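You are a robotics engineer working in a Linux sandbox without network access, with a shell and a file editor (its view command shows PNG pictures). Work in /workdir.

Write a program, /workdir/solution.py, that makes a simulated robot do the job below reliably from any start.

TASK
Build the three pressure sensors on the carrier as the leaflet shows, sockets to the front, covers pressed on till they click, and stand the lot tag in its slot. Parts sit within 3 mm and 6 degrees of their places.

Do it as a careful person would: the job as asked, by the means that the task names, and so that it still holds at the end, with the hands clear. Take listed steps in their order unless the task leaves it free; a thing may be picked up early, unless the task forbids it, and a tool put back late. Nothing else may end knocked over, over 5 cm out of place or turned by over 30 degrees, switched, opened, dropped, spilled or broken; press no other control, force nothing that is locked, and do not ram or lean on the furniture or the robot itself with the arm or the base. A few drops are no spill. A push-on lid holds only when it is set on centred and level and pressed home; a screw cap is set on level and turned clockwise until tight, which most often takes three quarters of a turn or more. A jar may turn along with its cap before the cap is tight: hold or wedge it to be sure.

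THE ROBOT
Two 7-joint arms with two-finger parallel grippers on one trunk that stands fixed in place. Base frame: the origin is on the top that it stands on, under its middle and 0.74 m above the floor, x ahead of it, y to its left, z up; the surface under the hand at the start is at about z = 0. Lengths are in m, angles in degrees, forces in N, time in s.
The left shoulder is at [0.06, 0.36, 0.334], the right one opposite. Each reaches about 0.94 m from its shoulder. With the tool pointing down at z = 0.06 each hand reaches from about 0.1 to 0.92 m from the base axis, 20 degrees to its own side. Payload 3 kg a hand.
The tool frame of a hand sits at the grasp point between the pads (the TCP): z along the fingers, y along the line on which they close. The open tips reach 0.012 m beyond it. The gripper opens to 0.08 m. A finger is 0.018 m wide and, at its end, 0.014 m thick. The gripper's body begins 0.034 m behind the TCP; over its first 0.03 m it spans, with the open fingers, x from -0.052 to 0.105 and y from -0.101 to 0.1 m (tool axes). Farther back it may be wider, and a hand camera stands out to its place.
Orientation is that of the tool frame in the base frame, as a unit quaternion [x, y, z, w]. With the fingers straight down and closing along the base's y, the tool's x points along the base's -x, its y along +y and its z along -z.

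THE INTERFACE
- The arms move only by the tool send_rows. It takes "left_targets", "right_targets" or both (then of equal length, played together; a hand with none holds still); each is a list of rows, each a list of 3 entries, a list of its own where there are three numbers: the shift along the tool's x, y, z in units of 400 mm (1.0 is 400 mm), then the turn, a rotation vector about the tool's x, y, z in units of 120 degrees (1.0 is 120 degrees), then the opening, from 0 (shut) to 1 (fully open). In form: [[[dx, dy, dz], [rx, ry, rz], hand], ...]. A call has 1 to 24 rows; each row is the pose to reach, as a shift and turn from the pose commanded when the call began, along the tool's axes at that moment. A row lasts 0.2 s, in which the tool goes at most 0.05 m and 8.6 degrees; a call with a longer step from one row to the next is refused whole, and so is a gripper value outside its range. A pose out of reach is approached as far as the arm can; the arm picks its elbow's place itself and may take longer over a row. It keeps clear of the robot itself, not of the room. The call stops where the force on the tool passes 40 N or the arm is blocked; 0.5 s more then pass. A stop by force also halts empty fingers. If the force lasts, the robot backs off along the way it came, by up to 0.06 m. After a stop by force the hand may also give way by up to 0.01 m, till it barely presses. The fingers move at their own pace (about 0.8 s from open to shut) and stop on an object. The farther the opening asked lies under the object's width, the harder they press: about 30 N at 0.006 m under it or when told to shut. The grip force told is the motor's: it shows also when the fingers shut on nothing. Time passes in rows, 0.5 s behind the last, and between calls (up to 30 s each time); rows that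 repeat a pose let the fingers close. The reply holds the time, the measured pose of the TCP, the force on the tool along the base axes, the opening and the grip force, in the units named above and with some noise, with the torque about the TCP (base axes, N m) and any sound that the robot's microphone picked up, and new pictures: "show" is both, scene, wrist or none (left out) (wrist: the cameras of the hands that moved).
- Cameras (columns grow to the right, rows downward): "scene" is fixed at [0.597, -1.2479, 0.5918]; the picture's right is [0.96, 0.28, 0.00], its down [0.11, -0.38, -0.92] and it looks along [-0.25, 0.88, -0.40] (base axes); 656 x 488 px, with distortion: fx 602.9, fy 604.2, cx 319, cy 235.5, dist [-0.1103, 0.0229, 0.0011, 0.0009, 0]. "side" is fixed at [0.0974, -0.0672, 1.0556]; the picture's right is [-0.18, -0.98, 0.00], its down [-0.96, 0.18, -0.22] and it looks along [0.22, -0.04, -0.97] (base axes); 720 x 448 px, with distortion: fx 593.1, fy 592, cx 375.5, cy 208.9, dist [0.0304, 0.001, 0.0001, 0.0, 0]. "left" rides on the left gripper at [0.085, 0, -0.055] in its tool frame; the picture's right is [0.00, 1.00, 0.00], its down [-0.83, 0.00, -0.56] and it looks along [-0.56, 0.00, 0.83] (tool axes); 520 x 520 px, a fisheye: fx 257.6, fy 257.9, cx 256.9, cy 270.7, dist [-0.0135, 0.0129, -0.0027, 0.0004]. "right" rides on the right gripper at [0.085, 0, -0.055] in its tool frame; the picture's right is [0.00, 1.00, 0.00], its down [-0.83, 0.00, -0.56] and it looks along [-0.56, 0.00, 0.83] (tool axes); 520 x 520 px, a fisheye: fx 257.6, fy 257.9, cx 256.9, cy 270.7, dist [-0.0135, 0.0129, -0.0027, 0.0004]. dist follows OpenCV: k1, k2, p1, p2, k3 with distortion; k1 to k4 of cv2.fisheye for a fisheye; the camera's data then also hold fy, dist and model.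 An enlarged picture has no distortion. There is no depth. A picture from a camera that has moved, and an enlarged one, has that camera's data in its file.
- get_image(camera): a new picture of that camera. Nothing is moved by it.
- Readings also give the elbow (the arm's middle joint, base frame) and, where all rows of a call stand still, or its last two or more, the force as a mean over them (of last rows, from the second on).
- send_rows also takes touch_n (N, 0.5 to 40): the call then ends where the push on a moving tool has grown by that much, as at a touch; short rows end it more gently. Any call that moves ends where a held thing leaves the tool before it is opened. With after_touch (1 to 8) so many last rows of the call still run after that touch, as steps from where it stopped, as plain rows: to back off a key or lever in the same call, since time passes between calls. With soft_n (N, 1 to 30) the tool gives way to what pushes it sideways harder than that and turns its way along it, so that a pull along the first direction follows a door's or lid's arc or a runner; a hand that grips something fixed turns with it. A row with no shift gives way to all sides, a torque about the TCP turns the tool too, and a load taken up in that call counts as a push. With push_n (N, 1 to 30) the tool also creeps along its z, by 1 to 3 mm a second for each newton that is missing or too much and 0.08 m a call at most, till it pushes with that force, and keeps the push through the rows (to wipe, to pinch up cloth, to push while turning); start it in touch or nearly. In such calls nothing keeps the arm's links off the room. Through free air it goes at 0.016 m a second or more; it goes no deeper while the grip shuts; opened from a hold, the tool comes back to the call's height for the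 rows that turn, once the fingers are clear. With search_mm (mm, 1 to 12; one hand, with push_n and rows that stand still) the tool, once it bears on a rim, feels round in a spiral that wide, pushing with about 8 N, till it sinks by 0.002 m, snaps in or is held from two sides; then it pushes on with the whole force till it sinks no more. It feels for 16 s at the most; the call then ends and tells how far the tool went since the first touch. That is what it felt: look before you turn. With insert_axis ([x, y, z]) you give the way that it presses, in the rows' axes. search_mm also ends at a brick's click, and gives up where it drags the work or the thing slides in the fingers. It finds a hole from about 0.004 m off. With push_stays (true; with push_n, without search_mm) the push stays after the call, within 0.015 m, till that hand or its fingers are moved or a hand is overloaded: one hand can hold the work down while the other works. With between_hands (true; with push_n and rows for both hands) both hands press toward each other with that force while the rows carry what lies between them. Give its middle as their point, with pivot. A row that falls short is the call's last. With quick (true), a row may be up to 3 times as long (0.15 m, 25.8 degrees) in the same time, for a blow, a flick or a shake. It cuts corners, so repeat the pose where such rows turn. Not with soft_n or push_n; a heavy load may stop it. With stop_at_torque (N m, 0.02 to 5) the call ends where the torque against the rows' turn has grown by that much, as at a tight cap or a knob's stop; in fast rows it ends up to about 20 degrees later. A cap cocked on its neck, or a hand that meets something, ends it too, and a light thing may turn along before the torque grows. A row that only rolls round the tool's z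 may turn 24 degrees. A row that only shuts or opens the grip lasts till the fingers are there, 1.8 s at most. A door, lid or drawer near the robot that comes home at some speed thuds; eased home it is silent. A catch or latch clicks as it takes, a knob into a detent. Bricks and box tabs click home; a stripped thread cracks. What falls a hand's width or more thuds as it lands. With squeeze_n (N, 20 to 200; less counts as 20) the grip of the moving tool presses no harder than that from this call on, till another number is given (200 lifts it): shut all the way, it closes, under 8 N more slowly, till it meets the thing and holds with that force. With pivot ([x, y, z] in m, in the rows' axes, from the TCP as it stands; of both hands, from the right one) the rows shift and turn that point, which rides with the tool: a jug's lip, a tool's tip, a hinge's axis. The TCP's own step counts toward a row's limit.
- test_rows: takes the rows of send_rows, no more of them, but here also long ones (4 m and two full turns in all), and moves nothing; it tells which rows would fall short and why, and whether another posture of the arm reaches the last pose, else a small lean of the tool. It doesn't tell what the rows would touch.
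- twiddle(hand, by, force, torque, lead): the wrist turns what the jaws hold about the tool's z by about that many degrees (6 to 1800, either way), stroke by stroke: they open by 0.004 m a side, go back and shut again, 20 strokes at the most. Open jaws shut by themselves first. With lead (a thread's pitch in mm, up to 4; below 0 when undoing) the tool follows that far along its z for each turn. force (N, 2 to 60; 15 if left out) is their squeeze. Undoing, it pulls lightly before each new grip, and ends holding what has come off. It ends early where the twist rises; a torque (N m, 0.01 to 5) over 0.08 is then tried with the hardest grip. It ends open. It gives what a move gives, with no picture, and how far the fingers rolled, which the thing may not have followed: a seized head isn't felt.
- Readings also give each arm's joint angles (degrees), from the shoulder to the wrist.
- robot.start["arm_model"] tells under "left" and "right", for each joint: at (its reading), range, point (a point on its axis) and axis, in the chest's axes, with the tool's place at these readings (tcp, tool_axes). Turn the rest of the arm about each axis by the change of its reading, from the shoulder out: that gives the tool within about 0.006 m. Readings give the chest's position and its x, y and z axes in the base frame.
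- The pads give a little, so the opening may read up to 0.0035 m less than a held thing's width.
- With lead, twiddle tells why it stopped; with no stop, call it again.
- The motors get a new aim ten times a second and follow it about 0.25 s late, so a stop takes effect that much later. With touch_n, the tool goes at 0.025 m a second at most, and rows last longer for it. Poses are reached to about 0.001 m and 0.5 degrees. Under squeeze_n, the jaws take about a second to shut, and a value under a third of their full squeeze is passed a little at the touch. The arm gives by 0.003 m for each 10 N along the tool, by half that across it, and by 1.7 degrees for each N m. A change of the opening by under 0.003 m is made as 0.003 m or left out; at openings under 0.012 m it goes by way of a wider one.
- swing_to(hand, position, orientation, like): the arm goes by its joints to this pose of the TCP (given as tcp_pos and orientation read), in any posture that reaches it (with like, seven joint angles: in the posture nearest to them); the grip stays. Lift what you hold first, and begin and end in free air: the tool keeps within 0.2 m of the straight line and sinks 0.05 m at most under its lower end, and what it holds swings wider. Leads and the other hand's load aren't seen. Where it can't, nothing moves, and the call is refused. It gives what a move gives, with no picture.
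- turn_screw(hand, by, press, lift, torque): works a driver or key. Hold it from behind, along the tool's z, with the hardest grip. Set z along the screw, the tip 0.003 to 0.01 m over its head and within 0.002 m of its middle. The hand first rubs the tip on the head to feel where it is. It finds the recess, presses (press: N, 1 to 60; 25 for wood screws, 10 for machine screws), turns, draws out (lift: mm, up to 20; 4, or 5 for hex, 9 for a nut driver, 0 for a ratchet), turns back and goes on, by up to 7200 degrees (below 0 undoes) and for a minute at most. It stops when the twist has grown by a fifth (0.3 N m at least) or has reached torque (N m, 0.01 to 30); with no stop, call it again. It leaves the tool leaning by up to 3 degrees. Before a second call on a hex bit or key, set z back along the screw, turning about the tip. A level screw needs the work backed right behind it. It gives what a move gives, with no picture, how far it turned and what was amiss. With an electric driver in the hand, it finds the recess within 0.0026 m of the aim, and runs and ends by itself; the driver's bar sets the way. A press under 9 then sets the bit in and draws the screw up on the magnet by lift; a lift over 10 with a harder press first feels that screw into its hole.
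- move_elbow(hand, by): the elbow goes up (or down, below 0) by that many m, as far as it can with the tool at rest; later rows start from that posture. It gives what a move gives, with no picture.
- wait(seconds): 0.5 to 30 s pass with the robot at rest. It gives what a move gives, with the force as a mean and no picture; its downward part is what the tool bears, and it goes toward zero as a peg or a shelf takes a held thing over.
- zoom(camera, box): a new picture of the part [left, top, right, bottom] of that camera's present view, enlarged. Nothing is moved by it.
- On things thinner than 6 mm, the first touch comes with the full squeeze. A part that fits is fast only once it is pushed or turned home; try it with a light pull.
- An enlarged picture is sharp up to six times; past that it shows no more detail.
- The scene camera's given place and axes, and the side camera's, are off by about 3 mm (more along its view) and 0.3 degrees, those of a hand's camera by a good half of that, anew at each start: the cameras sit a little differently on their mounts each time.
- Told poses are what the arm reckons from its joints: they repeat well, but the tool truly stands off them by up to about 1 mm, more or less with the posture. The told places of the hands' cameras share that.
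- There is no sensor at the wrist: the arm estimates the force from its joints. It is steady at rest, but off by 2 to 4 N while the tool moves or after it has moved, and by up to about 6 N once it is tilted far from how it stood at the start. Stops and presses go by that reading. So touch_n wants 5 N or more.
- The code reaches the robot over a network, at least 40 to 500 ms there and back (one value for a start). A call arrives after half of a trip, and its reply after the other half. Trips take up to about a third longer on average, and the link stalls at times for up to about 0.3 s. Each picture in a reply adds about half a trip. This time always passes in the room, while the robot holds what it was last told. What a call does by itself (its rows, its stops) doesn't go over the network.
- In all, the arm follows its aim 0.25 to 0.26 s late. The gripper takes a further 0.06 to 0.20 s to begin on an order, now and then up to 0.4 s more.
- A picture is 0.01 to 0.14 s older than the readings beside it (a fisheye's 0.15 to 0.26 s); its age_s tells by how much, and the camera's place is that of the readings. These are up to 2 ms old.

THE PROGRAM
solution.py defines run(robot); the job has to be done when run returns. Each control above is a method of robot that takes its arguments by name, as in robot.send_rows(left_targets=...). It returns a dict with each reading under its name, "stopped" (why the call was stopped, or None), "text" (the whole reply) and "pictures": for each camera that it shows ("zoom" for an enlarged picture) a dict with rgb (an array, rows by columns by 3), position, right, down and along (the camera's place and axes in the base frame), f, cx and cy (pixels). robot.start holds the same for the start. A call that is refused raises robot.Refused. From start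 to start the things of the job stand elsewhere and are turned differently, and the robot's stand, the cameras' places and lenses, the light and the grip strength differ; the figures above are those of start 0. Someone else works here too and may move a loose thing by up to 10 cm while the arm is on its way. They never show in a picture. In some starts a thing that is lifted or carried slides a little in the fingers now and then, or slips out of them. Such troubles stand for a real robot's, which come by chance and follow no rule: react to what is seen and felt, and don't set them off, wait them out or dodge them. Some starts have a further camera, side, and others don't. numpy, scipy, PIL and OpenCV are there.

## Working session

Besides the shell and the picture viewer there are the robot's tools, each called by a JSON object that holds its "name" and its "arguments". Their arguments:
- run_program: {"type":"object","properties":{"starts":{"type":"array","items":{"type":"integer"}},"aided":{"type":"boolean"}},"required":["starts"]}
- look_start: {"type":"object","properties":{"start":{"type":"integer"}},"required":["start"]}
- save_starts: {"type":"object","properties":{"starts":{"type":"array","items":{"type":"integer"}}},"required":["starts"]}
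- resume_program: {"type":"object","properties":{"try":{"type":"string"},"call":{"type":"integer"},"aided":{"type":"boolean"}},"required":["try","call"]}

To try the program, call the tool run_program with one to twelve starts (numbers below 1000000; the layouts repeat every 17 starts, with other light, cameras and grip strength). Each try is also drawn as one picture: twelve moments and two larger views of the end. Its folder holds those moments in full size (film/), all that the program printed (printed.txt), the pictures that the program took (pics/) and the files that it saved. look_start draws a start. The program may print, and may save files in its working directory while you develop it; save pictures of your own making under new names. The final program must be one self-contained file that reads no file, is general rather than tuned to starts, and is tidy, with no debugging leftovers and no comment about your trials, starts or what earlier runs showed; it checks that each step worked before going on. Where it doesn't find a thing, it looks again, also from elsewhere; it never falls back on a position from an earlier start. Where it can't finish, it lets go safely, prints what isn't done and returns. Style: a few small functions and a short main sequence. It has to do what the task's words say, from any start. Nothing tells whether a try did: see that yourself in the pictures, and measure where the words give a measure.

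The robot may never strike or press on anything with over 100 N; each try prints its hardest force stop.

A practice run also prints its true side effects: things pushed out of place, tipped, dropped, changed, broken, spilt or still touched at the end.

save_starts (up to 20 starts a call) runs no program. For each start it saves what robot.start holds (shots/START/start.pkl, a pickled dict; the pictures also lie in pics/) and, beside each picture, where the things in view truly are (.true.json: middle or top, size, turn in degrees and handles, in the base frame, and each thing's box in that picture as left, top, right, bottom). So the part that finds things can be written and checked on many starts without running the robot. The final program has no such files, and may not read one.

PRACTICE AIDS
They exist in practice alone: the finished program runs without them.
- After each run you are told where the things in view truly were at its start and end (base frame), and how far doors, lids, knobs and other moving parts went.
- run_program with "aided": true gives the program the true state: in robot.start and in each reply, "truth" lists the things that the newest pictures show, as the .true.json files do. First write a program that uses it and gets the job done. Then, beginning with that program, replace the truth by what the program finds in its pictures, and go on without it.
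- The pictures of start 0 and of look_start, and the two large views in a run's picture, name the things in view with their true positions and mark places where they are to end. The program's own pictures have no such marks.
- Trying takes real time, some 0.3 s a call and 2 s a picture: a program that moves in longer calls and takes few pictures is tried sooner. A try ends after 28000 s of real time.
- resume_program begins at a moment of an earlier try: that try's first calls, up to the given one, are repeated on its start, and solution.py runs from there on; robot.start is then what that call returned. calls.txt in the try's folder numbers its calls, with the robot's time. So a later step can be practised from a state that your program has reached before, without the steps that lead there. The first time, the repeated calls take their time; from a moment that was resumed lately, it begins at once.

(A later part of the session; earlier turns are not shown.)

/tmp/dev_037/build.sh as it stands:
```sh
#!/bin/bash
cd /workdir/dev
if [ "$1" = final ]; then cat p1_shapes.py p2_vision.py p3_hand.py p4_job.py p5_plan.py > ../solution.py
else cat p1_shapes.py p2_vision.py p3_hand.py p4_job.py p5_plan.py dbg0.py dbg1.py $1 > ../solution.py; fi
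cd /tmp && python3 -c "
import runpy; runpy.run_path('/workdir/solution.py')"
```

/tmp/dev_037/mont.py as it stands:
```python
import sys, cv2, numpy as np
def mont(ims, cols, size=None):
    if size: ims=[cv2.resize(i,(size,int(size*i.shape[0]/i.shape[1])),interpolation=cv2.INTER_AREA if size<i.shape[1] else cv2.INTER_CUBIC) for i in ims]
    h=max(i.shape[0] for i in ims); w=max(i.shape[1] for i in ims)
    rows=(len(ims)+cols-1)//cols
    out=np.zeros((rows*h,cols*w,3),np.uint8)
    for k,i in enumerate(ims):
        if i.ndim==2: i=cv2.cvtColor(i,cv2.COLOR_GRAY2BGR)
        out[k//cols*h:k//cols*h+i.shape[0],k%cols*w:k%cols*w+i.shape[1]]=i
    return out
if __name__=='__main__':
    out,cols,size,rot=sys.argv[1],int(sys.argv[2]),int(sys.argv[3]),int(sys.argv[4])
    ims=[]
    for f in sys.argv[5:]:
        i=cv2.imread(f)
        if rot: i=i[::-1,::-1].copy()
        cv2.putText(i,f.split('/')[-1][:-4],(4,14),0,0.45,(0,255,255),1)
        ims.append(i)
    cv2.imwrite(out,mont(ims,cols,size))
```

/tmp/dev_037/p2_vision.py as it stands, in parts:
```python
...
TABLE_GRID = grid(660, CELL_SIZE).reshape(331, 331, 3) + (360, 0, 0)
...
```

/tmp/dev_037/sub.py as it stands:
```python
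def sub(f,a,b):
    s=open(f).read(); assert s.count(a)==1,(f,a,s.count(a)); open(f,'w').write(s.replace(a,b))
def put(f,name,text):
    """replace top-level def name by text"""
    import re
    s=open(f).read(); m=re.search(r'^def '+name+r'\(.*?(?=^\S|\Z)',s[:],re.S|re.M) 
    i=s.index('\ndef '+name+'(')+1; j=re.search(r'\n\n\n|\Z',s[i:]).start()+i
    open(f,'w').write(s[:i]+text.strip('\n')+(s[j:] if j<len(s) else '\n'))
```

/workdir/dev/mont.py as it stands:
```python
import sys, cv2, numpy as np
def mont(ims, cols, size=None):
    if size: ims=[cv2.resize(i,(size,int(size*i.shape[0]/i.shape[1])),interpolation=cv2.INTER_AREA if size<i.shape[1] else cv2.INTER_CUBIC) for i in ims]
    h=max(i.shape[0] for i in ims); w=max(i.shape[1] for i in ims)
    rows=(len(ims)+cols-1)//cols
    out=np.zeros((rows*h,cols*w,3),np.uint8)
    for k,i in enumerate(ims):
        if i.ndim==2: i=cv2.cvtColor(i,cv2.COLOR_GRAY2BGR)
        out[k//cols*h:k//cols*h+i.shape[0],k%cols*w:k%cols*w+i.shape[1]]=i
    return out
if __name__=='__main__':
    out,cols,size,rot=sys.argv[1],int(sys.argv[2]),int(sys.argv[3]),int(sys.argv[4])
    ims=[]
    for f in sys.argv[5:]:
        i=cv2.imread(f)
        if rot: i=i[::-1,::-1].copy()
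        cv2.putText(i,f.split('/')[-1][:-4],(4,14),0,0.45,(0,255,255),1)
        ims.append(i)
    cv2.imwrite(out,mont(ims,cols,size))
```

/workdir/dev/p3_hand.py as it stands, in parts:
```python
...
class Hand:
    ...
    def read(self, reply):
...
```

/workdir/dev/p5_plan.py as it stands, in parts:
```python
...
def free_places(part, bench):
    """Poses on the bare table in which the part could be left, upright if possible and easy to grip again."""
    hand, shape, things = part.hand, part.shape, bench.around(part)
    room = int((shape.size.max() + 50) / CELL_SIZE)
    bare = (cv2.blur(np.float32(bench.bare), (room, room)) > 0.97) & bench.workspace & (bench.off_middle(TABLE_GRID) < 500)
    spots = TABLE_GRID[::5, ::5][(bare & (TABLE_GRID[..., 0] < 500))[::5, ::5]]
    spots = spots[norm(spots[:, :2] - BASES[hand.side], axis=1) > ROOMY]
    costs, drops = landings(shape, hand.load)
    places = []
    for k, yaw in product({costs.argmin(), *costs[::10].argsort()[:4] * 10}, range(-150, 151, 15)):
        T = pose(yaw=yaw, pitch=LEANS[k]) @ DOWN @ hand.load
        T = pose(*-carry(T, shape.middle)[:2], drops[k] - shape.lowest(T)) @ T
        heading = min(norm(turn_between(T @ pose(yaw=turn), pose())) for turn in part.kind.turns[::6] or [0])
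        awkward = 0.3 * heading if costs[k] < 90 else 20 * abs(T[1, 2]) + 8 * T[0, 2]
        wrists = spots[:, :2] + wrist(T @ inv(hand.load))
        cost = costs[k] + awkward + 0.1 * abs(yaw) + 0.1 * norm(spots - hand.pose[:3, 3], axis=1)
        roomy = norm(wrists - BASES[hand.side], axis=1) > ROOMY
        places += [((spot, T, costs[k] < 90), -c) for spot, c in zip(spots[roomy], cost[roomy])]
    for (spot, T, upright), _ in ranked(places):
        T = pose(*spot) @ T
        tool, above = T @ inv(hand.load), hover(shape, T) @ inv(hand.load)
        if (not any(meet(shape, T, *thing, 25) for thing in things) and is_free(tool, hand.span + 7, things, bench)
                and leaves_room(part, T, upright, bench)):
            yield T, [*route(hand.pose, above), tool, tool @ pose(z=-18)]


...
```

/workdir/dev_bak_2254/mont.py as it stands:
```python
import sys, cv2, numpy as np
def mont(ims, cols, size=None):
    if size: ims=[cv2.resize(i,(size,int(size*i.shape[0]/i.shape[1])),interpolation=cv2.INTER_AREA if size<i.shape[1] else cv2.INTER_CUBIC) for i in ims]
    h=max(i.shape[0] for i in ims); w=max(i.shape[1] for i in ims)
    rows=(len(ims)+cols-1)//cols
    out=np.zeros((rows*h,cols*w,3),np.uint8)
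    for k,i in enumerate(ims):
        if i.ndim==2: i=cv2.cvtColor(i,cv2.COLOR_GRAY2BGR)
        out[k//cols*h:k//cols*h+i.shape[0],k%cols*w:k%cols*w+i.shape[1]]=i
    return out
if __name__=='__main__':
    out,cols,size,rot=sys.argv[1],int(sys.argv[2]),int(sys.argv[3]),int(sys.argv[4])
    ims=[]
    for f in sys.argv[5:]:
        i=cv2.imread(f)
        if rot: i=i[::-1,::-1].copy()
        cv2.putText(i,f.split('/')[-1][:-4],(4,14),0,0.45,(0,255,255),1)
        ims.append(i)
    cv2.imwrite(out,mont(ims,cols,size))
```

{"name": "run_program", "arguments": {"starts": [30,31,32,33,34,35,36,37,38,39,40,41], "aided": true}}

```text
start 30: the program ran to its end; ended at 739 s after 461 calls; force stops 0; side effects: none; picture: runs/045_start30/film.png
truly, at the start (base frame, m): lot tag middle [0.356, -0.266, 0.027], turned -63.0 degrees; white sensor housing middle [0.208, 0.364, 0.014], turned -102.0 degrees; pressure cell middle [0.192, -0.27, 0.01], turned -63.0 degrees; red sensor board middle [0.329, -0.362, 0.02], turned -63.0 degrees; black sensor housing middle [0.293, 0.457, 0.014], turned -105.0 degrees; pressure cell middle [0.223, -0.332, 0.01], turned -63.0 degrees; green sensor board middle [0.263, -0.23, 0.02], turned -63.0 degrees; blue sensor housing middle [0.238, 0.278, 0.014], turned -97.0 degrees; pressure cell middle [0.254, -0.395, 0.01], turned -63.0 degrees; yellow sensor board middle [0.296, -0.296, 0.02], turned -63.0 degrees; white sensor cover middle [0.449, 0.472, 0.005], turned -71.0 degrees; black sensor cover middle [0.502, 0.204, 0.005], turned -91.0 degrees; blue sensor cover middle [0.488, 0.309, 0.005], turned -65.0 degrees; leaflet middle [0.587, -0.051, 0.133], turned -89.0 degrees; sensor parts holder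 middle [0.275, -0.306, 0.008], turned -63.0 degrees
truly, at the end (base frame, m): lot tag middle [0.285, -0.104, 0.029], turned 0.0 degrees; white sensor housing middle [0.278, 0.135, 0.022], turned -90.0 degrees; pressure cell middle [0.284, 0.136, 0.016], turned -55.0 degrees; red sensor board middle [0.285, 0.136, 0.028], turned -90.0 degrees; black sensor housing middle [0.278, 0.045, 0.022], turned -90.0 degrees; pressure cell middle [0.285, 0.045, 0.016], turned -60.0 degrees; green sensor board middle [0.285, 0.045, 0.028], turned -90.0 degrees; blue sensor housing middle [0.278, -0.045, 0.022], turned -90.0 degrees; pressure cell middle [0.284, -0.045, 0.016], turned -61.0 degrees; yellow sensor board middle [0.284, -0.044, 0.028], turned -90.0 degrees; white sensor cover middle [0.285, 0.135, 0.034], turned -90.0 degrees; black sensor cover middle [0.285, 0.045, 0.034], turned -90.0 degrees; blue sensor cover middle [0.285, -0.045, 0.034], turned -90.0 degrees; sensor parts holder middle [0.275, -0.306, 0.008], turned -63.0 degrees

start 31: the program ran to its end; ended at 572 s after 368 calls; force stops 0; side effects: none; picture: runs/045_start31/film.png
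truly, at the start (base frame, m): lot tag middle [0.472, -0.266, 0.027], turned -94.0 degrees; white sensor housing middle [0.195, 0.412, 0.014], turned -84.0 degrees; pressure cell middle [0.329, -0.186, 0.01], turned -94.0 degrees; red sensor board middle [0.4, -0.335, 0.02], turned -94.0 degrees; black sensor housing middle [0.142, 0.489, 0.014], turned -81.0 degrees; pressure cell middle [0.324, -0.256, 0.01], turned -94.0 degrees; green sensor board middle [0.41, -0.188, 0.02], turned -94.0 degrees; blue sensor housing middle [0.26, 0.341, 0.014], turned -87.0 degrees; pressure cell middle [0.32, -0.326, 0.01], turned -94.0 degrees; yellow sensor board middle [0.405, -0.262, 0.02], turned -94.0 degrees; white sensor cover middle [0.515, 0.44, 0.005], turned -87.0 degrees; black sensor cover middle [0.438, 0.297, 0.005], turned -94.0 degrees; blue sensor cover middle [0.361, 0.46, 0.005], turned -62.0 degrees; leaflet middle [0.623, 0.113, 0.133], turned -95.0 degrees; sensor parts holder middle [0.382, -0.26, 0.008], turned -94.0 degrees
truly, at the end (base frame, m): lot tag middle [0.285, -0.054, 0.029], turned 0.0 degrees; white sensor housing middle [0.278, 0.185, 0.022], turned -90.0 degrees; pressure cell middle [0.286, 0.186, 0.016], turned -96.0 degrees; red sensor board middle [0.286, 0.186, 0.028], turned -90.0 degrees; black sensor housing middle [0.278, 0.095, 0.022], turned -90.0 degrees; pressure cell middle [0.285, 0.094, 0.016], turned -95.0 degrees; green sensor board middle [0.286, 0.095, 0.028], turned -90.0 degrees; blue sensor housing middle [0.278, 0.005, 0.022], turned -90.0 degrees; pressure cell middle [0.285, 0.005, 0.016], turned -117.0 degrees; yellow sensor board middle [0.285, 0.004, 0.028], turned -90.0 degrees; white sensor cover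 middle [0.285, 0.185, 0.034], turned -90.0 degrees; black sensor cover middle [0.285, 0.095, 0.034], turned -90.0 degrees; blue sensor cover middle [0.285, 0.005, 0.034], turned -90.0 degrees; sensor parts holder middle [0.382, -0.261, 0.008], turned -94.0 degrees

start 32: the program ran to its end; ended at 590 s after 407 calls; force stops 0; side effects: none; picture: runs/045_start32/film.png
truly, at the start (base frame, m): lot tag middle [0.42, -0.3, 0.027], turned -121.0 degrees; white sensor housing middle [0.238, 0.407, 0.014], turned -110.0 degrees; pressure cell middle [0.33, -0.164, 0.01], turned -121.0 degrees; red sensor board middle [0.325, -0.329, 0.02], turned -121.0 degrees; black sensor housing middle [0.262, 0.499, 0.014], turned -112.0 degrees; pressure cell middle [0.294, -0.224, 0.01], turned -121.0 degrees; green sensor board middle [0.401, -0.202, 0.02], turned -121.0 degrees; blue sensor housing middle [0.246, 0.295, 0.014], turned -98.0 degrees; pressure cell middle [0.258, -0.284, 0.01], turned -121.0 degrees; yellow sensor board middle [0.363, -0.266, 0.02], turned -121.0 degrees; white sensor cover middle [0.402, 0.529, 0.005], turned -98.0 degrees; black sensor cover middle [0.412, 0.24, 0.005], turned -78.0 degrees; blue sensor cover middle [0.433, 0.377, 0.005], turned -78.0 degrees; leaflet middle [0.593, 0.157, 0.133], turned -91.0 degrees; sensor parts holder middle [0.343, -0.254, 0.008], turned -121.0 degrees
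truly, at the end (base frame, m): lot tag middle [0.285, -0.054, 0.029], turned 0.0 degrees; white sensor housing middle [0.278, 0.184, 0.022], turned -90.0 degrees; pressure cell middle [0.286, 0.185, 0.016], turned -120.0 degrees; red sensor board middle [0.286, 0.184, 0.028], turned -90.0 degrees; black sensor housing middle [0.278, 0.095, 0.022], turned -90.0 degrees; pressure cell middle [0.285, 0.096, 0.016], turned -120.0 degrees; green sensor board middle [0.285, 0.095, 0.028], turned -90.0 degrees; blue sensor housing middle [0.278, 0.005, 0.022], turned -90.0 degrees; pressure cell middle [0.285, 0.005, 0.016], turned -132.0 degrees; yellow sensor board middle [0.284, 0.005, 0.028], turned -90.0 degrees; white sensor cover middle [0.285, 0.184, 0.034], turned -90.0 degrees; black sensor cover middle [0.285, 0.095, 0.034], turned -90.0 degrees; blue sensor cover middle [0.285, 0.005, 0.034], turned -90.0 degrees; sensor parts holder middle [0.343, -0.254, 0.008], turned -121.0 degrees
black housing: it is not where it was seen

start 33: the program ran to its end; ended at 583 s after 407 calls; force stops 0; side effects: none; picture: runs/045_start33/film.png
truly, at the start (base frame, m): lot tag middle [0.426, -0.438, 0.027], turned -74.0 degrees; white sensor housing middle [0.155, 0.225, 0.014], turned -89.0 degrees; pressure cell middle [0.265, -0.411, 0.01], turned -74.0 degrees; red sensor board middle [0.382, -0.528, 0.02], turned -74.0 degrees; black sensor housing middle [0.239, 0.315, 0.014], turned -128.0 degrees; pressure cell middle [0.284, -0.479, 0.01], turned -74.0 degrees; green sensor board middle [0.342, -0.385, 0.02], turned -74.0 degrees; blue sensor housing middle [0.246, 0.125, 0.014], turned -118.0 degrees; pressure cell middle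 [0.303, -0.546, 0.01], turned -74.0 degrees; yellow sensor board middle [0.362, -0.457, 0.02], turned -74.0 degrees; white sensor cover middle [0.365, 0.309, 0.005], turned -96.0 degrees; black sensor cover middle [0.397, 0.057, 0.005], turned -125.0 degrees; blue sensor cover middle [0.373, 0.172, 0.005], turned -78.0 degrees; leaflet middle [0.607, -0.008, 0.133], turned -81.0 degrees; sensor parts holder middle [0.34, -0.463, 0.008], turned -74.0 degrees
truly, at the end (base frame, m): lot tag middle [0.285, -0.254, 0.029], turned 0.0 degrees; white sensor housing middle [0.278, -0.015, 0.022], turned -90.0 degrees; pressure cell middle [0.286, -0.015, 0.016], turned -79.0 degrees; red sensor board middle [0.285, -0.015, 0.028], turned -90.0 degrees; black sensor housing middle [0.278, -0.105, 0.022], turned -90.0 degrees; pressure cell middle [0.285, -0.105, 0.016], turned -96.0 degrees; green sensor board middle [0.286, -0.105, 0.028], turned -90.0 degrees; blue sensor housing middle [0.278, -0.194, 0.022], turned -90.0 degrees; pressure cell middle [0.285, -0.195, 0.016], turned 45.0 degrees; yellow sensor board middle [0.285, -0.194, 0.028], turned -90.0 degrees; white sensor cover middle [0.285, -0.015, 0.034], turned -90.0 degrees; black sensor cover middle [0.285, -0.105, 0.034], turned -90.0 degrees; blue sensor cover middle [0.285, -0.194, 0.034], turned -90.0 degrees; sensor parts holder middle [0.339, -0.463, 0.008], turned -74.0 degrees

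start 34: the program ran to its end; ended at 572 s after 359 calls; force stops 0; side effects: none; picture: runs/045_start34/film.png
truly, at the start (base frame, m): lot tag middle [0.478, -0.402, 0.027], turned -89.0 degrees; white sensor housing middle [0.271, 0.202, 0.014], turned -97.0 degrees; pressure cell middle [0.329, -0.336, 0.01], turned -89.0 degrees; red sensor board middle [0.413, -0.478, 0.02], turned -89.0 degrees; black sensor housing middle [0.161, 0.237, 0.014], turned -118.0 degrees; pressure cell middle [0.33, -0.406, 0.01], turned -89.0 degrees; green sensor board middle [0.409, -0.33, 0.02], turned -89.0 degrees; blue sensor housing middle [0.149, 0.034, 0.014], turned -105.0 degrees; pressure cell middle [0.332, -0.476, 0.01], turned -89.0 degrees; yellow sensor board middle [0.411, -0.404, 0.02], turned -89.0 degrees; white sensor cover middle [0.404, 0.28, 0.005], turned -90.0 degrees; black sensor cover middle [0.306, 0.088, 0.005], turned -89.0 degrees; blue sensor cover middle [0.388, 0.182, 0.005], turned -92.0 degrees; leaflet middle [0.638, -0.168, 0.133], turned -89.0 degrees; sensor parts holder middle [0.388, -0.404, 0.008], turned -89.0 degrees
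truly, at the end (base frame, m): lot tag middle [0.285, -0.254, 0.029], turned 0.0 degrees; white sensor housing middle [0.278, -0.015, 0.022], turned -90.0 degrees; pressure cell middle [0.285, -0.015, 0.016], turned -90.0 degrees; red sensor board middle [0.285, -0.015, 0.028], turned -90.0 degrees; black sensor housing middle [0.278, -0.105, 0.022], turned -90.0 degrees; pressure cell middle [0.285, -0.104, 0.016], turned -90.0 degrees; green sensor board middle [0.285, -0.105, 0.028], turned -90.0 degrees; blue sensor housing middle [0.277, -0.195, 0.022], turned -90.0 degrees; pressure cell middle [0.285, -0.195, 0.016], turned -90.0 degrees; yellow sensor board middle [0.285, -0.195, 0.028], turned -90.0 degrees; white sensor cover middle [0.285, -0.015, 0.034], turned -90.0 degrees; black sensor cover middle [0.285, -0.105, 0.034], turned -90.0 degrees; blue sensor cover middle [0.284, -0.195, 0.034], turned -90.0 degrees; sensor parts holder middle [0.388, -0.404, 0.008], turned -89.0 degrees

start 35: the program ran to its end; ended at 716 s after 435 calls; force stops 0; side effects: none; picture: runs/045_start35/film.png
truly, at the start (base frame, m): lot tag middle [0.42, -0.268, 0.027], turned -87.0 degrees; white sensor housing middle [0.271, 0.34, 0.014], turned -99.0 degrees; pressure cell middle [0.268, -0.207, 0.01], turned -87.0 degrees; red sensor board middle [0.357, -0.346, 0.02], turned -87.0 degrees; black sensor housing middle [0.209, 0.456, 0.014], turned -56.0 degrees; pressure cell middle [0.272, -0.277, 0.01], turned -87.0 degrees; green sensor board middle [0.348, -0.198, 0.02], turned -87.0 degrees; blue sensor housing middle [0.193, 0.242, 0.014], turned -70.0 degrees; pressure cell middle [0.276, -0.347, 0.01], turned -87.0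 degrees; yellow sensor board middle [0.353, -0.272, 0.02], turned -87.0 degrees; white sensor cover middle [0.446, 0.443, 0.005], turned -71.0 degrees; black sensor cover middle [0.375, 0.249, 0.005], turned -57.0 degrees; blue sensor cover middle [0.384, 0.35, 0.005], turned -87.0 degrees; leaflet middle [0.571, 0.156, 0.133], turned -94.0 degrees; sensor parts holder middle [0.33, -0.274, 0.008], turned -87.0 degrees
truly, at the end (base frame, m): lot tag middle [0.285, -0.104, 0.029], turned 0.0 degrees; white sensor housing middle [0.278, 0.135, 0.022], turned -90.0 degrees; pressure cell middle [0.285, 0.135, 0.016], turned -115.0 degrees; red sensor board middle [0.285, 0.136, 0.028], turned -90.0 degrees; black sensor housing middle [0.278, 0.045, 0.022], turned -90.0 degrees; pressure cell middle [0.285, 0.044, 0.016], turned -113.0 degrees; green sensor board middle [0.285, 0.044, 0.028], turned -90.0 degrees; blue sensor housing middle [0.278, -0.045, 0.022], turned -90.0 degrees; pressure cell middle [0.285, -0.044, 0.016], turned -92.0 degrees; yellow sensor board middle [0.285, -0.045, 0.028], turned -90.0 degrees; white sensor cover middle [0.285, 0.135, 0.034], turned -90.0 degrees; black sensor cover middle [0.285, 0.045, 0.034], turned -90.0 degrees; blue sensor cover middle [0.285, -0.045, 0.034], turned -90.0 degrees; sensor parts holder middle [0.329, -0.274, 0.008], turned -87.0 degrees
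cell of the black housing: it slipped out of the fingers
cell of the blue housing: it slipped out of the fingers

start 36: the program ran to its end; ended at 978 s after 510 calls; force stops 0; side effects: none; picture: runs/045_start36/film.png
truly, at the start (base frame, m): lot tag middle [0.341, -0.326, 0.027], turned -89.0 degrees; white sensor housing middle [0.211, 0.295, 0.014], turned -100.0 degrees; pressure cell middle [0.192, -0.258, 0.01], turned -89.0 degrees; red sensor board middle [0.275, -0.401, 0.02], turned -89.0 degrees; black sensor housing middle [0.212, 0.382, 0.014], turned -115.0 degrees; pressure cell middle [0.193, -0.328, 0.01], turned -89.0 degrees; green sensor board middle [0.273, -0.253, 0.02], turned -89.0 degrees; blue sensor housing middle [0.201, 0.206, 0.014], turned -116.0 degrees; pressure cell middle [0.194, -0.398, 0.01], turned -89.0 degrees; yellow sensor board middle [0.274, -0.327, 0.02], turned -89.0 degrees; white sensor cover middle [0.516, 0.383, 0.005], turned -94.0 degrees; black sensor cover middle [0.407, 0.153, 0.005], turned -82.0 degrees; blue sensor cover middle [0.4, 0.257, 0.005], turned -115.0 degrees; leaflet middle [0.588, 0.028, 0.133], turned -88.0 degrees; sensor parts holder middle [0.251, -0.327, 0.008], turned -89.0 degrees
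truly, at the end (base frame, m): lot tag middle [0.285, -0.154, 0.029], turned 0.0 degrees; white sensor housing middle [0.278, 0.085, 0.022], turned -90.0 degrees; pressure cell middle [0.286, 0.086, 0.016], turned -124.0 degrees; red sensor board middle [0.286, 0.086, 0.028], turned -90.0 degrees; black sensor housing middle [0.278, -0.005, 0.022], turned -90.0 degrees; pressure cell middle [0.285, -0.005, 0.016], turned -132.0 degrees; green sensor board middle [0.285, -0.005, 0.028], turned -90.0 degrees; blue sensor housing middle [0.277, -0.095, 0.022], turned -90.0 degrees; pressure cell middle [0.285, -0.094, 0.016], turned -60.0 degrees; yellow sensor board middle [0.285, -0.094, 0.028], turned -90.0 degrees; white sensor cover middle [0.285, 0.085, 0.034], turned -90.0 degrees; black sensor cover middle [0.285, -0.005, 0.034], turned -90.0 degrees; blue sensor cover middle [0.284, -0.095, 0.034], turned -90.0 degrees; sensor parts holder middle [0.251, -0.327, 0.008], turned -89.0 degrees
cell of the white housing: it slipped out of the fingers
cell of the black housing: it slipped out of the fingers
white cover: it slipped out of the fingers

start 37: the program ran to its end; ended at 626 s after 430 calls; force stops 0; side effects: none; picture: runs/045_start37/film.png
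truly, at the start (base frame, m): lot tag middle [0.386, -0.313, 0.027], turned -72.0 degrees; white sensor housing middle [0.173, 0.252, 0.014], turned -90.0 degrees; pressure cell middle [0.223, -0.293, 0.01], turned -72.0 degrees; red sensor board middle [0.345, -0.404, 0.02], turned -72.0 degrees; black sensor housing middle [0.26, 0.402, 0.014], turned -115.0 degrees; pressure cell middle [0.245, -0.36, 0.01], turned -72.0 degrees; green sensor board middle [0.299, -0.264, 0.02], turned -72.0 degrees; blue sensor housing middle [0.297, 0.223, 0.014], turned -81.0 degrees; pressure cell middle [0.267, -0.426, 0.01], turned -72.0 degrees; yellow sensor board middle [0.322, -0.334, 0.02], turned -72.0 degrees; white sensor cover middle [0.468, 0.39, 0.005], turned -93.0 degrees; black sensor cover middle [0.403, 0.184, 0.005], turned -90.0 degrees; blue sensor cover middle [0.483, 0.287, 0.005], turned -98.0 degrees; leaflet middle [0.558, 0.002, 0.133], turned -90.0 degrees; sensor parts holder middle [0.3, -0.341, 0.008], turned -72.0 degrees
truly, at the end (base frame, m): lot tag middle [0.285, -0.154, 0.029], turned 0.0 degrees; white sensor housing middle [0.278, 0.085, 0.022], turned -90.0 degrees; pressure cell middle [0.285, 0.086, 0.016], turned -70.0 degrees; red sensor board middle [0.285, 0.085, 0.028], turned -90.0 degrees; black sensor housing middle [0.278, -0.005, 0.022], turned -90.0 degrees; pressure cell middle [0.285, -0.005, 0.016], turned -60.0 degrees; green sensor board middle [0.285, -0.005, 0.028], turned -90.0 degrees; blue sensor housing middle [0.278, -0.095, 0.022], turned -90.0 degrees; pressure cell middle [0.285, -0.095, 0.016], turned -93.0 degrees; yellow sensor board middle [0.286, -0.095, 0.028], turned -90.0 degrees; white sensor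 cover middle [0.285, 0.085, 0.034], turned -90.0 degrees; black sensor cover middle [0.285, -0.005, 0.034], turned -90.0 degrees; blue sensor cover middle [0.285, -0.095, 0.034], turned -90.0 degrees; sensor parts holder middle [0.3, -0.342, 0.008], turned -72.0 degrees

start 38: the program ran to its end; ended at 648 s after 448 calls; force stops 0; side effects: none; picture: runs/045_start38/film.png
truly, at the start (base frame, m): lot tag middle [0.344, -0.337, 0.027], turned -86.0 degrees; white sensor housing middle [0.173, 0.226, 0.014], turned -94.0 degrees; pressure cell middle [0.192, -0.277, 0.01], turned -86.0 degrees; red sensor board middle [0.282, -0.415, 0.02], turned -86.0 degrees; black sensor housing middle [0.256, 0.395, 0.014], turned -124.0 degrees; pressure cell middle [0.197, -0.347, 0.01], turned -86.0 degrees; green sensor board middle [0.272, -0.267, 0.02], turned -86.0 degrees; blue sensor housing middle [0.139, 0.119, 0.014], turned -60.0 degrees; pressure cell middle [0.201, -0.416, 0.01], turned -86.0 degrees; yellow sensor board middle [0.277, -0.341, 0.02], turned -86.0 degrees; white sensor cover middle [0.509, 0.303, 0.005], turned -70.0 degrees; black sensor cover middle [0.419, 0.163, 0.005], turned -61.0 degrees; blue sensor cover middle [0.402, 0.327, 0.005], turned -58.0 degrees; leaflet middle [0.629, -0.037, 0.133], turned -93.0 degrees; sensor parts holder middle [0.254, -0.343, 0.008], turned -86.0 degrees
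truly, at the end (base frame, m): lot tag middle [0.285, -0.154, 0.029], turned 0.0 degrees; white sensor housing middle [0.278, 0.085, 0.022], turned -90.0 degrees; pressure cell middle [0.285, 0.085, 0.016], turned -145.0 degrees; red sensor board middle [0.285, 0.085, 0.028], turned -90.0 degrees; black sensor housing middle [0.278, -0.005, 0.022], turned -90.0 degrees; pressure cell middle [0.284, -0.005, 0.016], turned -147.0 degrees; green sensor board middle [0.285, -0.005, 0.028], turned -90.0 degrees; blue sensor housing middle [0.278, -0.095, 0.022], turned -90.0 degrees; pressure cell middle [0.285, -0.095, 0.016], turned -60.0 degrees; yellow sensor board middle [0.285, -0.095, 0.028], turned -90.0 degrees; white sensor cover middle [0.285, 0.085, 0.034], turned -90.0 degrees; black sensor cover middle [0.285, -0.005, 0.034], turned -90.0 degrees; blue sensor cover middle [0.285, -0.095, 0.034], turned -90.0 degrees; sensor parts holder middle [0.254, -0.343, 0.008], turned -86.0 degrees

start 39: the program ran to its end; ended at 819 s after 517 calls; force stops 0; side effects: none; picture: runs/045_start39/film.png
truly, at the start (base frame, m): lot tag middle [0.443, -0.402, 0.027], turned -70.0 degrees; white sensor housing middle [0.161, 0.21, 0.014], turned -103.0 degrees; pressure cell middle [0.28, -0.386, 0.01], turned -70.0 degrees; red sensor board middle [0.405, -0.494, 0.02], turned -70.0 degrees; black sensor housing middle [0.282, 0.274, 0.014], turned -127.0 degrees; pressure cell middle [0.304, -0.451, 0.01], turned -70.0 degrees; green sensor board middle [0.355, -0.354, 0.02], turned -70.0 degrees; blue sensor housing middle [0.152, 0.001, 0.014], turned -76.0 degrees; pressure cell middle [0.328, -0.517, 0.01], turned -70.0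 degrees; yellow sensor board middle [0.38, -0.424, 0.02], turned -70.0 degrees; white sensor cover middle [0.496, 0.228, 0.005], turned -77.0 degrees; black sensor cover middle [0.324, 0.109, 0.005], turned -83.0 degrees; blue sensor cover middle [0.384, 0.185, 0.005], turned -89.0 degrees; leaflet middle [0.642, -0.091, 0.133], turned -89.0 degrees; sensor parts holder middle [0.359, -0.432, 0.008], turned -70.0 degrees
truly, at the end (base frame, m): lot tag middle [0.285, -0.254, 0.029], turned 0.0 degrees; white sensor housing middle [0.278, -0.015, 0.022], turned -90.0 degrees; pressure cell middle [0.285, -0.015, 0.016], turned -76.0 degrees; red sensor board middle [0.285, -0.015, 0.028], turned -90.0 degrees; black sensor housing middle [0.278, -0.104, 0.022], turned -90.0 degrees; pressure cell middle [0.285, -0.105, 0.016], turned -60.0 degrees; green sensor board middle [0.284, -0.105, 0.028], turned -90.0 degrees; blue sensor housing middle [0.278, -0.195, 0.022], turned -90.0 degrees; pressure cell middle [0.286, -0.195, 0.016], turned -74.0 degrees; yellow sensor board middle [0.285, -0.195, 0.028], turned -90.0 degrees; white sensor cover middle [0.285, -0.015, 0.034], turned -90.0 degrees; black sensor cover middle [0.285, -0.104, 0.034], turned -90.0 degrees; blue sensor cover middle [0.285, -0.195, 0.034], turned -90.0 degrees; sensor parts holder middle [0.358, -0.432, 0.008], turned -70.0 degrees
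blue housing: it slipped out of the fingers
white housing: it slipped out of the fingers
white housing: it is not where it was seen
white housing: it is not where it was seen

start 40: the program ran to its end; ended at 818 s after 468 calls; force stops 0; side effects: none; picture: runs/045_start40/film.png
truly, at the start (base frame, m): lot tag middle [0.347, -0.393, 0.027], turned -104.0 degrees; white sensor housing middle [0.25, 0.311, 0.014], turned -77.0 degrees; pressure cell middle [0.219, -0.29, 0.01], turned -104.0 degrees; red sensor board middle [0.264, -0.449, 0.02], turned -104.0 degrees; black sensor housing middle [0.206, 0.42, 0.014], turned -88.0 degrees; pressure cell middle [0.203, -0.358, 0.01], turned -104.0 degrees; green sensor board middle [0.299, -0.305, 0.02], turned -104.0 degrees; blue sensor housing middle [0.243, 0.207, 0.014], turned -101.0 degrees; pressure cell middle [0.186, -0.426, 0.01], turned -104.0 degrees; yellow sensor board middle [0.282, -0.377, 0.02], turned -104.0 degrees; white sensor cover middle [0.369, 0.439, 0.005], turned -105.0 degrees; black sensor cover middle [0.411, 0.168, 0.005], turned -116.0 degrees; blue sensor cover middle [0.479, 0.306, 0.005], turned -80.0 degrees; leaflet middle [0.574, -0.119, 0.133], turned -93.0 degrees; sensor parts holder middle [0.259, -0.371, 0.008], turned -104.0 degrees
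truly, at the end (base frame, m): lot tag middle [0.285, -0.154, 0.029], turned 0.0 degrees; white sensor housing middle [0.278, 0.085, 0.022], turned -90.0 degrees; pressure cell middle [0.285, 0.085, 0.016], turned -110.0 degrees; red sensor board middle [0.285, 0.086, 0.028], turned -90.0 degrees; black sensor housing middle [0.278, -0.005, 0.022], turned -90.0 degrees; pressure cell middle [0.284, -0.004, 0.016], turned -120.0 degrees; green sensor board middle [0.284, -0.004, 0.028], turned -90.0 degrees; blue sensor housing middle [0.278, -0.095, 0.022], turned -90.0 degrees; pressure cell middle [0.285, -0.095, 0.016], turned -59.0 degrees; yellow sensor board middle [0.285, -0.095, 0.028], turned -90.0 degrees; white sensor cover middle [0.285, 0.085, 0.034], turned -90.0 degrees; black sensor cover middle [0.285, -0.005, 0.034], turned -90.0 degrees; blue sensor cover middle [0.285, -0.095, 0.034], turned -90.0 degrees; sensor parts holder middle [0.259, -0.371, 0.008], turned -103.0 degrees
cell of the white housing: the fingers missed it

start 41: the program ran to its end; ended at 826 s after 446 calls; force stops 0; side effects: none; picture: runs/045_start41/film.png
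truly, at the start (base frame, m): lot tag middle [0.388, -0.307, 0.027], turned -112.0 degrees; white sensor housing middle [0.19, 0.405, 0.014], turned -102.0 degrees; pressure cell middle [0.276, -0.188, 0.01], turned -112.0 degrees; red sensor board middle [0.299, -0.351, 0.02], turned -112.0 degrees; black sensor housing middle [0.184, 0.53, 0.014], turned -81.0 degrees; pressure cell middle [0.251, -0.253, 0.01], turned -112.0 degrees; green sensor board middle [0.353, -0.214, 0.02], turned -112.0 degrees; blue sensor housing middle [0.276, 0.301, 0.014], turned -71.0 degrees; pressure cell middle [0.225, -0.318, 0.01], turned -112.0 degrees; yellow sensor board middle [0.326, -0.282, 0.02], turned -112.0 degrees; white sensor cover middle [0.322, 0.527, 0.005], turned -67.0 degrees; black sensor cover middle [0.38, 0.311, 0.005], turned -91.0 degrees; blue sensor cover middle [0.32, 0.434, 0.005], turned -96.0 degrees; leaflet middle [0.583, 0.201, 0.133], turned -94.0 degrees; sensor parts holder middle [0.305, -0.274, 0.008], turned -112.0 degrees
truly, at the end (base frame, m): lot tag middle [0.285, -0.054, 0.029], turned 0.0 degrees; white sensor housing middle [0.278, 0.185, 0.022], turned -90.0 degrees; pressure cell middle [0.285, 0.185, 0.016], turned -109.0 degrees; red sensor board middle [0.285, 0.186, 0.028], turned -90.0 degrees; black sensor housing middle [0.278, 0.095, 0.022], turned -90.0 degrees; pressure cell middle [0.285, 0.095, 0.016], turned -100.0 degrees; green sensor board middle [0.285, 0.096, 0.028], turned -90.0 degrees; blue sensor housing middle [0.278, 0.005, 0.022], turned -90.0 degrees; pressure cell middle [0.285, 0.006, 0.016], turned -130.0 degrees; yellow sensor board middle [0.285, 0.006, 0.028], turned -89.0 degrees; white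 sensor cover middle [0.285, 0.185, 0.034], turned -90.0 degrees; black sensor cover middle [0.285, 0.095, 0.034], turned -90.0 degrees; blue sensor cover middle [0.285, 0.005, 0.034], turned -90.0 degrees; sensor parts holder middle [0.305, -0.274, 0.008], turned -111.0 degrees; leaflet middle [0.583, 0.201, 0.133], turned -94.0 degrees
black cover: it slipped out of the fingers
```

```bash
cd /workdir; python3 dev/rep.py 045
```

```text
== 045_start30 t 739s elbow max|y| [261 431 580] c333 min z [-21 -92 502] c243
  . . . O5 . O5 . O4 . . O3 . O3 . . O1 . . . 
  cpu 43 wall 828
== 045_start31 t 572s elbow max|y| [193 449 618] c76 min z [   9 -105  532] c148
  . . . . . O2 . . . . . . . . 
  cpu 37 wall 696
== 045_start32 t 590s elbow max|y| [244 438 592] c299 min z [  -2 -102  524] c170
  . [c74 sight it is not where it was seen] r0/0:1.8 . . . . O4 . O2 . . . . . . . 
  cpu 56 wall 717
== 045_start33 t 583s elbow max|y| [ 190 -454  618] c207 min z [281 193 507] c82
  . . . O4 . O3 . . . . . . . . . 
  cpu 39 wall 701
== 045_start34 t 572s elbow max|y| [ 208 -417  619] c165 min z [280 209 522] c82
  . . . . . . . . . . . . . 
  cpu 33 wall 670
== 045_start35 t 716s elbow max|y| [211 450 607] c73 min z [292 235 526] c63
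  . . . O3 . O3 
  c160 SLIP r0/0:1.18 . O4 
  c205 SLIP r0/0:1.02 O4 . . . . . . . . 
  cpu 80 wall 845
== 045_start36 t 977s elbow max|y| [ 224 -423  609] c238 min z [273 211 530] c62
  . . . O5 
  c121 SLIP r0/0:1.1 O5 O5 . O5 
  c207 SLIP . O5 . O3 . O3 . O3 . 
  c375 SLIP r30/30:0.62 . . . . 
  cpu 73 wall 969
== 045_start37 t 626s elbow max|y| [ 224 -433  607] c169 min z [ 323 -368  527] c124
  . . . O5 . O5 . O4 . . O2 . O2 . . . . . 
  cpu 45 wall 757
== 045_start38 t 648s elbow max|y| [ 230 -430  604] c208 min z [282 201 513] c62
  . . . O5 . O5 . O5 . O3 . O3 . O3 . . . . . 
  cpu 42 wall 759
== 045_start39 t 819s elbow max|y| [ 213 -486  593] c300 min z [143  92 500] c173
  
  c56 SLIP r99/14:0.01 r14/14:1.33 . . 
  c128 SLIP r81/90:0.09 r34/90:0.0 r90/90:0.85 O23 [c180 sight it is not where it was seen] r0/0:1.68 [c199 sight it is not where it was seen] r0/0:1.68 . O4 . O2 . . . . . . . . . 
  cpu 154 wall 982
== 045_start40 t 818s elbow max|y| [ 236 -416  603] c230 min z [284 250 544] c82
  . . . O5 [c119 take the fingers missed it] r0/0:1.03 O4 . O5 . O5 . O3 . O3 . O3 . . . . . 
  cpu 59 wall 896
== 045_start41 t 826s elbow max|y| [181 455 622] c76 min z [  6 -76 488] c131
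  . . . . O4 . O5 . O3 . . . . 
  c330 SLIP r9/8:0.84 O1 . . . 
  cpu 56 wall 879
```

```bash
cd /workdir; grep -E " c(1[5-9][0-9]|2[0-2][0-9]) " runs/045_start39/log.txt | grep -v "test " | cut -c1-200; echo; grep -E " c(1[0-4][0-9]) " runs/045_start40/log.txt | grep -v "test " | cut -c1-200; ls runs/045_start39 | grep -E "d0(1[5-9]|2[0-2])"
```

```text
253s c151  recog white housing [644. 244.  19.] [634.7 246.3  49.  140.1 -27.2  21.4] tilt 34 M 0.0 | est-true [404.4 138.4  33.4] yaw -7.0 tilt 90
273s c159  recog white housing [236. 112.  19.] [248.8  91.1  24.1   0.5   0.2 -89.6] tilt 90 M 0.85 | est-true [-1.3  1.   0.2] yaw -7.0 tilt 90
273s c160  grip white housing left OTHER land 23 tool [249 101  48 -90   0  10] w 66 80.0
299s c163  sight white housing [248.9  90.1  24.1   0.3   0.2 -89.6] 0.81 | est-true [-1.2  0.1  0.3] yaw -7.0 tilt 90
306s c167  took white housing w 67.3 [ 14.1   0.  -23.1  90.2  -0.2 -99.5]
317s c173  lower  2.4 [ 0.3 -1.2  2.2  0.2  0.1  0.3] tool [146  -2  37 -75   0  67] tilt 32 F [1.1 0.3 1.5] True
319s c176  grip white housing left direct tool [140  20  23  15   0   0] w 48 68
327s c180   ! sight it is not where it was seen
327s c180  sight white housing [140.3  20.2   0.   15.   -0.   -0. ] 0.3 | est-true [-1.5  6.4  0. ] yaw 13.0 tilt 0
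327s c180  took white housing w 68.3 None
342s c195  recog white housing [140.  20.  22.] [140.4  15.4   0.2  13.3   0.    0.1] tilt 0 M 1.68 | est-true [-1.4  1.8  0.2] yaw 13.0 tilt 0
342s c196  grip white housing left direct tool [140  15  23  13   0   0] w 48 68
366s c199   ! sight it is not where it was seen
366s c199  sight white housing [140.4  15.4   0.2  13.3   0.    0.1] 0.3 | est-true [-1.4  1.8  0.2] yaw 13.0 tilt 0
366s c199  took white housing w 68.0 None
380s c214  recog white housing [132.  12.  19.] [140.5  15.5   0.2  13.2  -0.1   0.2] tilt 0 M 1.68 | est-true [-1.3  1.9  0.2] yaw 13.0 tilt 0
380s c216  grip white housing left direct tool [161  20  24  13   0  15] w 48 68
402s c219  sight white housing [140.6  14.    0.1  13.3  -0.1   0.2] 0.65 | est-true [-1.3  0.3  0.1] yaw 13.0 tilt 0
409s c223  took white housing w 47.4 [-14.3   0.  -28.1  -0.2 -14.8   0.4]
413s c227  load [-14.7   0.3 -27.9  -0.5 -14.4   0.5] 0.86 w 47.4 | est-true [-1.   0.4  0.8] yaw 0.0 tilt 1
413s c227  host [ 284.1 -104.5   -0.1   -0.1    0.1    0.2] 0.81

192s c102  lower  -1.2 [ 0.4 -0.2 -1.1  0.   0.2 -0.1] tool [308  85  33   0   0  35] tilt 0 F [ 0.9 -1.2  1.7] True
196s c107  host [286.1  -4.9   0.7  -0.4   0.    0.1] 0.57
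196s c107  SEATED white housing [ 0.2 -0.  -0.7 -0.1  0.  -0.2] 0.95 | est-true [1.9 0.2 0.2] yaw 0.0 tilt 0
203s c111  grip cell of the white housing right OTHER land 5 tool [ 220 -288   22   26    0   47] w 18 38.23131885315053
209s c114  sight cell of the white housing [ 218.9 -289.4    6.   -13.6   -0.     0. ] 0.82 | est-true [-0.1  0.6  0.3] yaw -14.0 tilt 0
218s c119   ! take the fingers missed it
218s c119  took cell of the white housing w 38.0 None
236s c134  recog cell of the white housing [ 248. -276.    9.] [ 247.3 -275.4    7.2   -0.    -0.     0. ] tilt 0 M 1.03 | est-true [0.3 1.6 1.4] yaw -13.0 tilt 0
236s c135  grip cell of the white housing right OTHER land 4 tool [ 247 -275   23   10    0   40] w 18 38.23131885315053
258s c138  sight cell of the white housing [ 246.4 -276.4    7.2    0.    -0.     0. ] 0.73 | est-true [-0.6  0.6  1.4] yaw -13.0 tilt 0
266s c142  took cell of the white housing w 16.3 [ 10.9   0.  -12.6 -13.1 -39.2   8.6]
277s c148  lower  -0.3 [ 1.   0.2 -0.5  0.3 -0.2  0. ] tool [ 379 -220   17    0    0   30] tilt 10 F [0.8 1.6 6.4] False
d0151_rec0.png
d0151_rec1.png
d0159_rec0.png
d0159_rec1.png
d0163_sight.png
d0180_sight.png
d0195_rec0.png
d0195_rec1.png
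d0199_sight.png
d0214_rec0.png
d0214_rec1.png
d0219_sight.png
d0227_host.png
```

```bash
cd /workdir; rm -f v/a.png; python3 dev/mont.py v/a.png 2 600 0 runs/045_start39/d0199_sight.png runs/045_start40/d0114_sight.png; grep -E " c(11[2-9]) " runs/045_start40/trace.txt | cut -c1-200; grep -n "" runs/045_start40/calls.txt | sed -n 112,120p
```

```text
208s c112 send r [ 232 -282   72   26   48    0] wr 344 elbow [ 180 -324  636] side -19 [  3   8  21 161  -5  59   3] [-0. -1.  1.] 
211s c115 send r [ 232 -283   67   27   47    0] wr 343 elbow [ 186 -325  633] side -22 [  3   9  20 160  -5  58   3] [ 0. -1.  0.] 
214s c116 send r [ 220 -288   22   26   48    0] wr 330 elbow [ 237 -323  605] side -41 [  4  19  17 160 -11  50   7] [-0. -1. -0.] 
215s c117 send r [ 220 -288   22   26   48    0] wr 330 elbow [ 237 -323  605] side -41 [  4  19  17 160 -11  50   7] [-0. -2. -0.] 
217s c118 send r [ 220 -288   22   26   48    0] wr 330 elbow [ 237 -323  605] side -41 [  4  19  17 160 -11  50   7] [-0. -1. -0.] 
218s c119 send r [ 232 -283   72   26   47    0] wr 342 elbow [ 179 -325  636] side -19 [  3   8  21 161  -5  59   3] [ 1. -1. -0.] 
112:112 207.7 s send_rows
113:113 209.0 s wait
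114:114 209.3 s get_image
115:115 210.9 s send_rows
116:116 213.9 s send_rows
117:117 215.4 s send_rows
118:118 216.8 s send_rows
119:119 218.2 s send_rows
120:120 219.2 s send_rows
```

View /workdir/v/a.png

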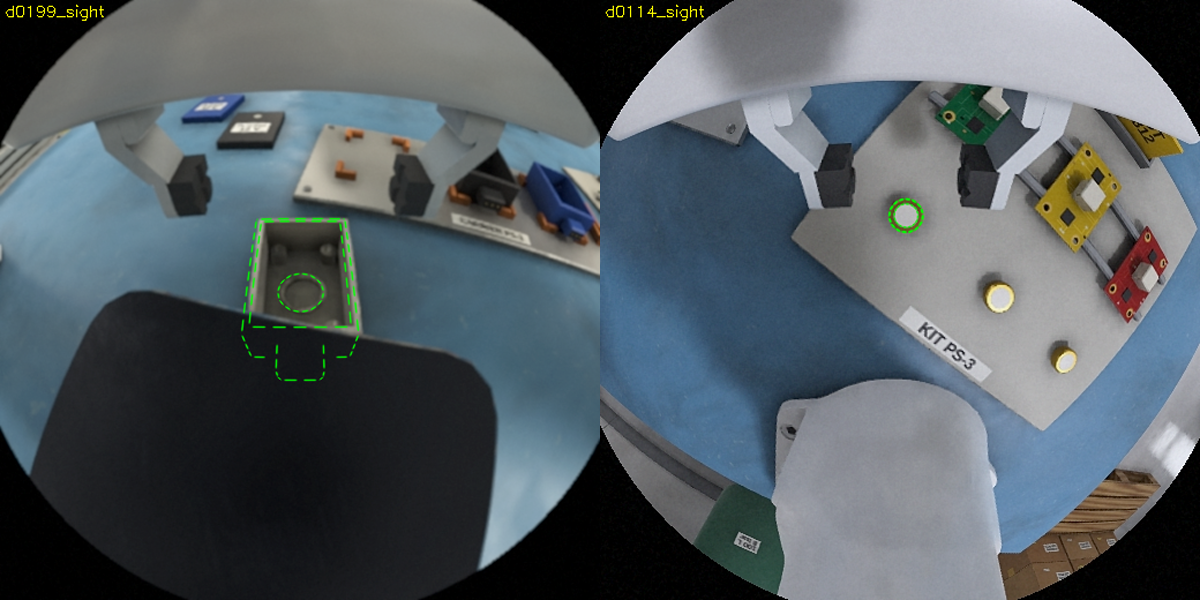

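```bash
cd /workdir/dev; python3 - <<'E'
exec(open('sub.py').read())
sub('p5_plan.py','(bare & (TABLE_GRID[..., 0] < 500))','(bare & (abs(TABLE_GRID[..., 0] - 340) < 160))')
E
cd ..; dev/build.sh drop.py
```

```text
(no output)
```

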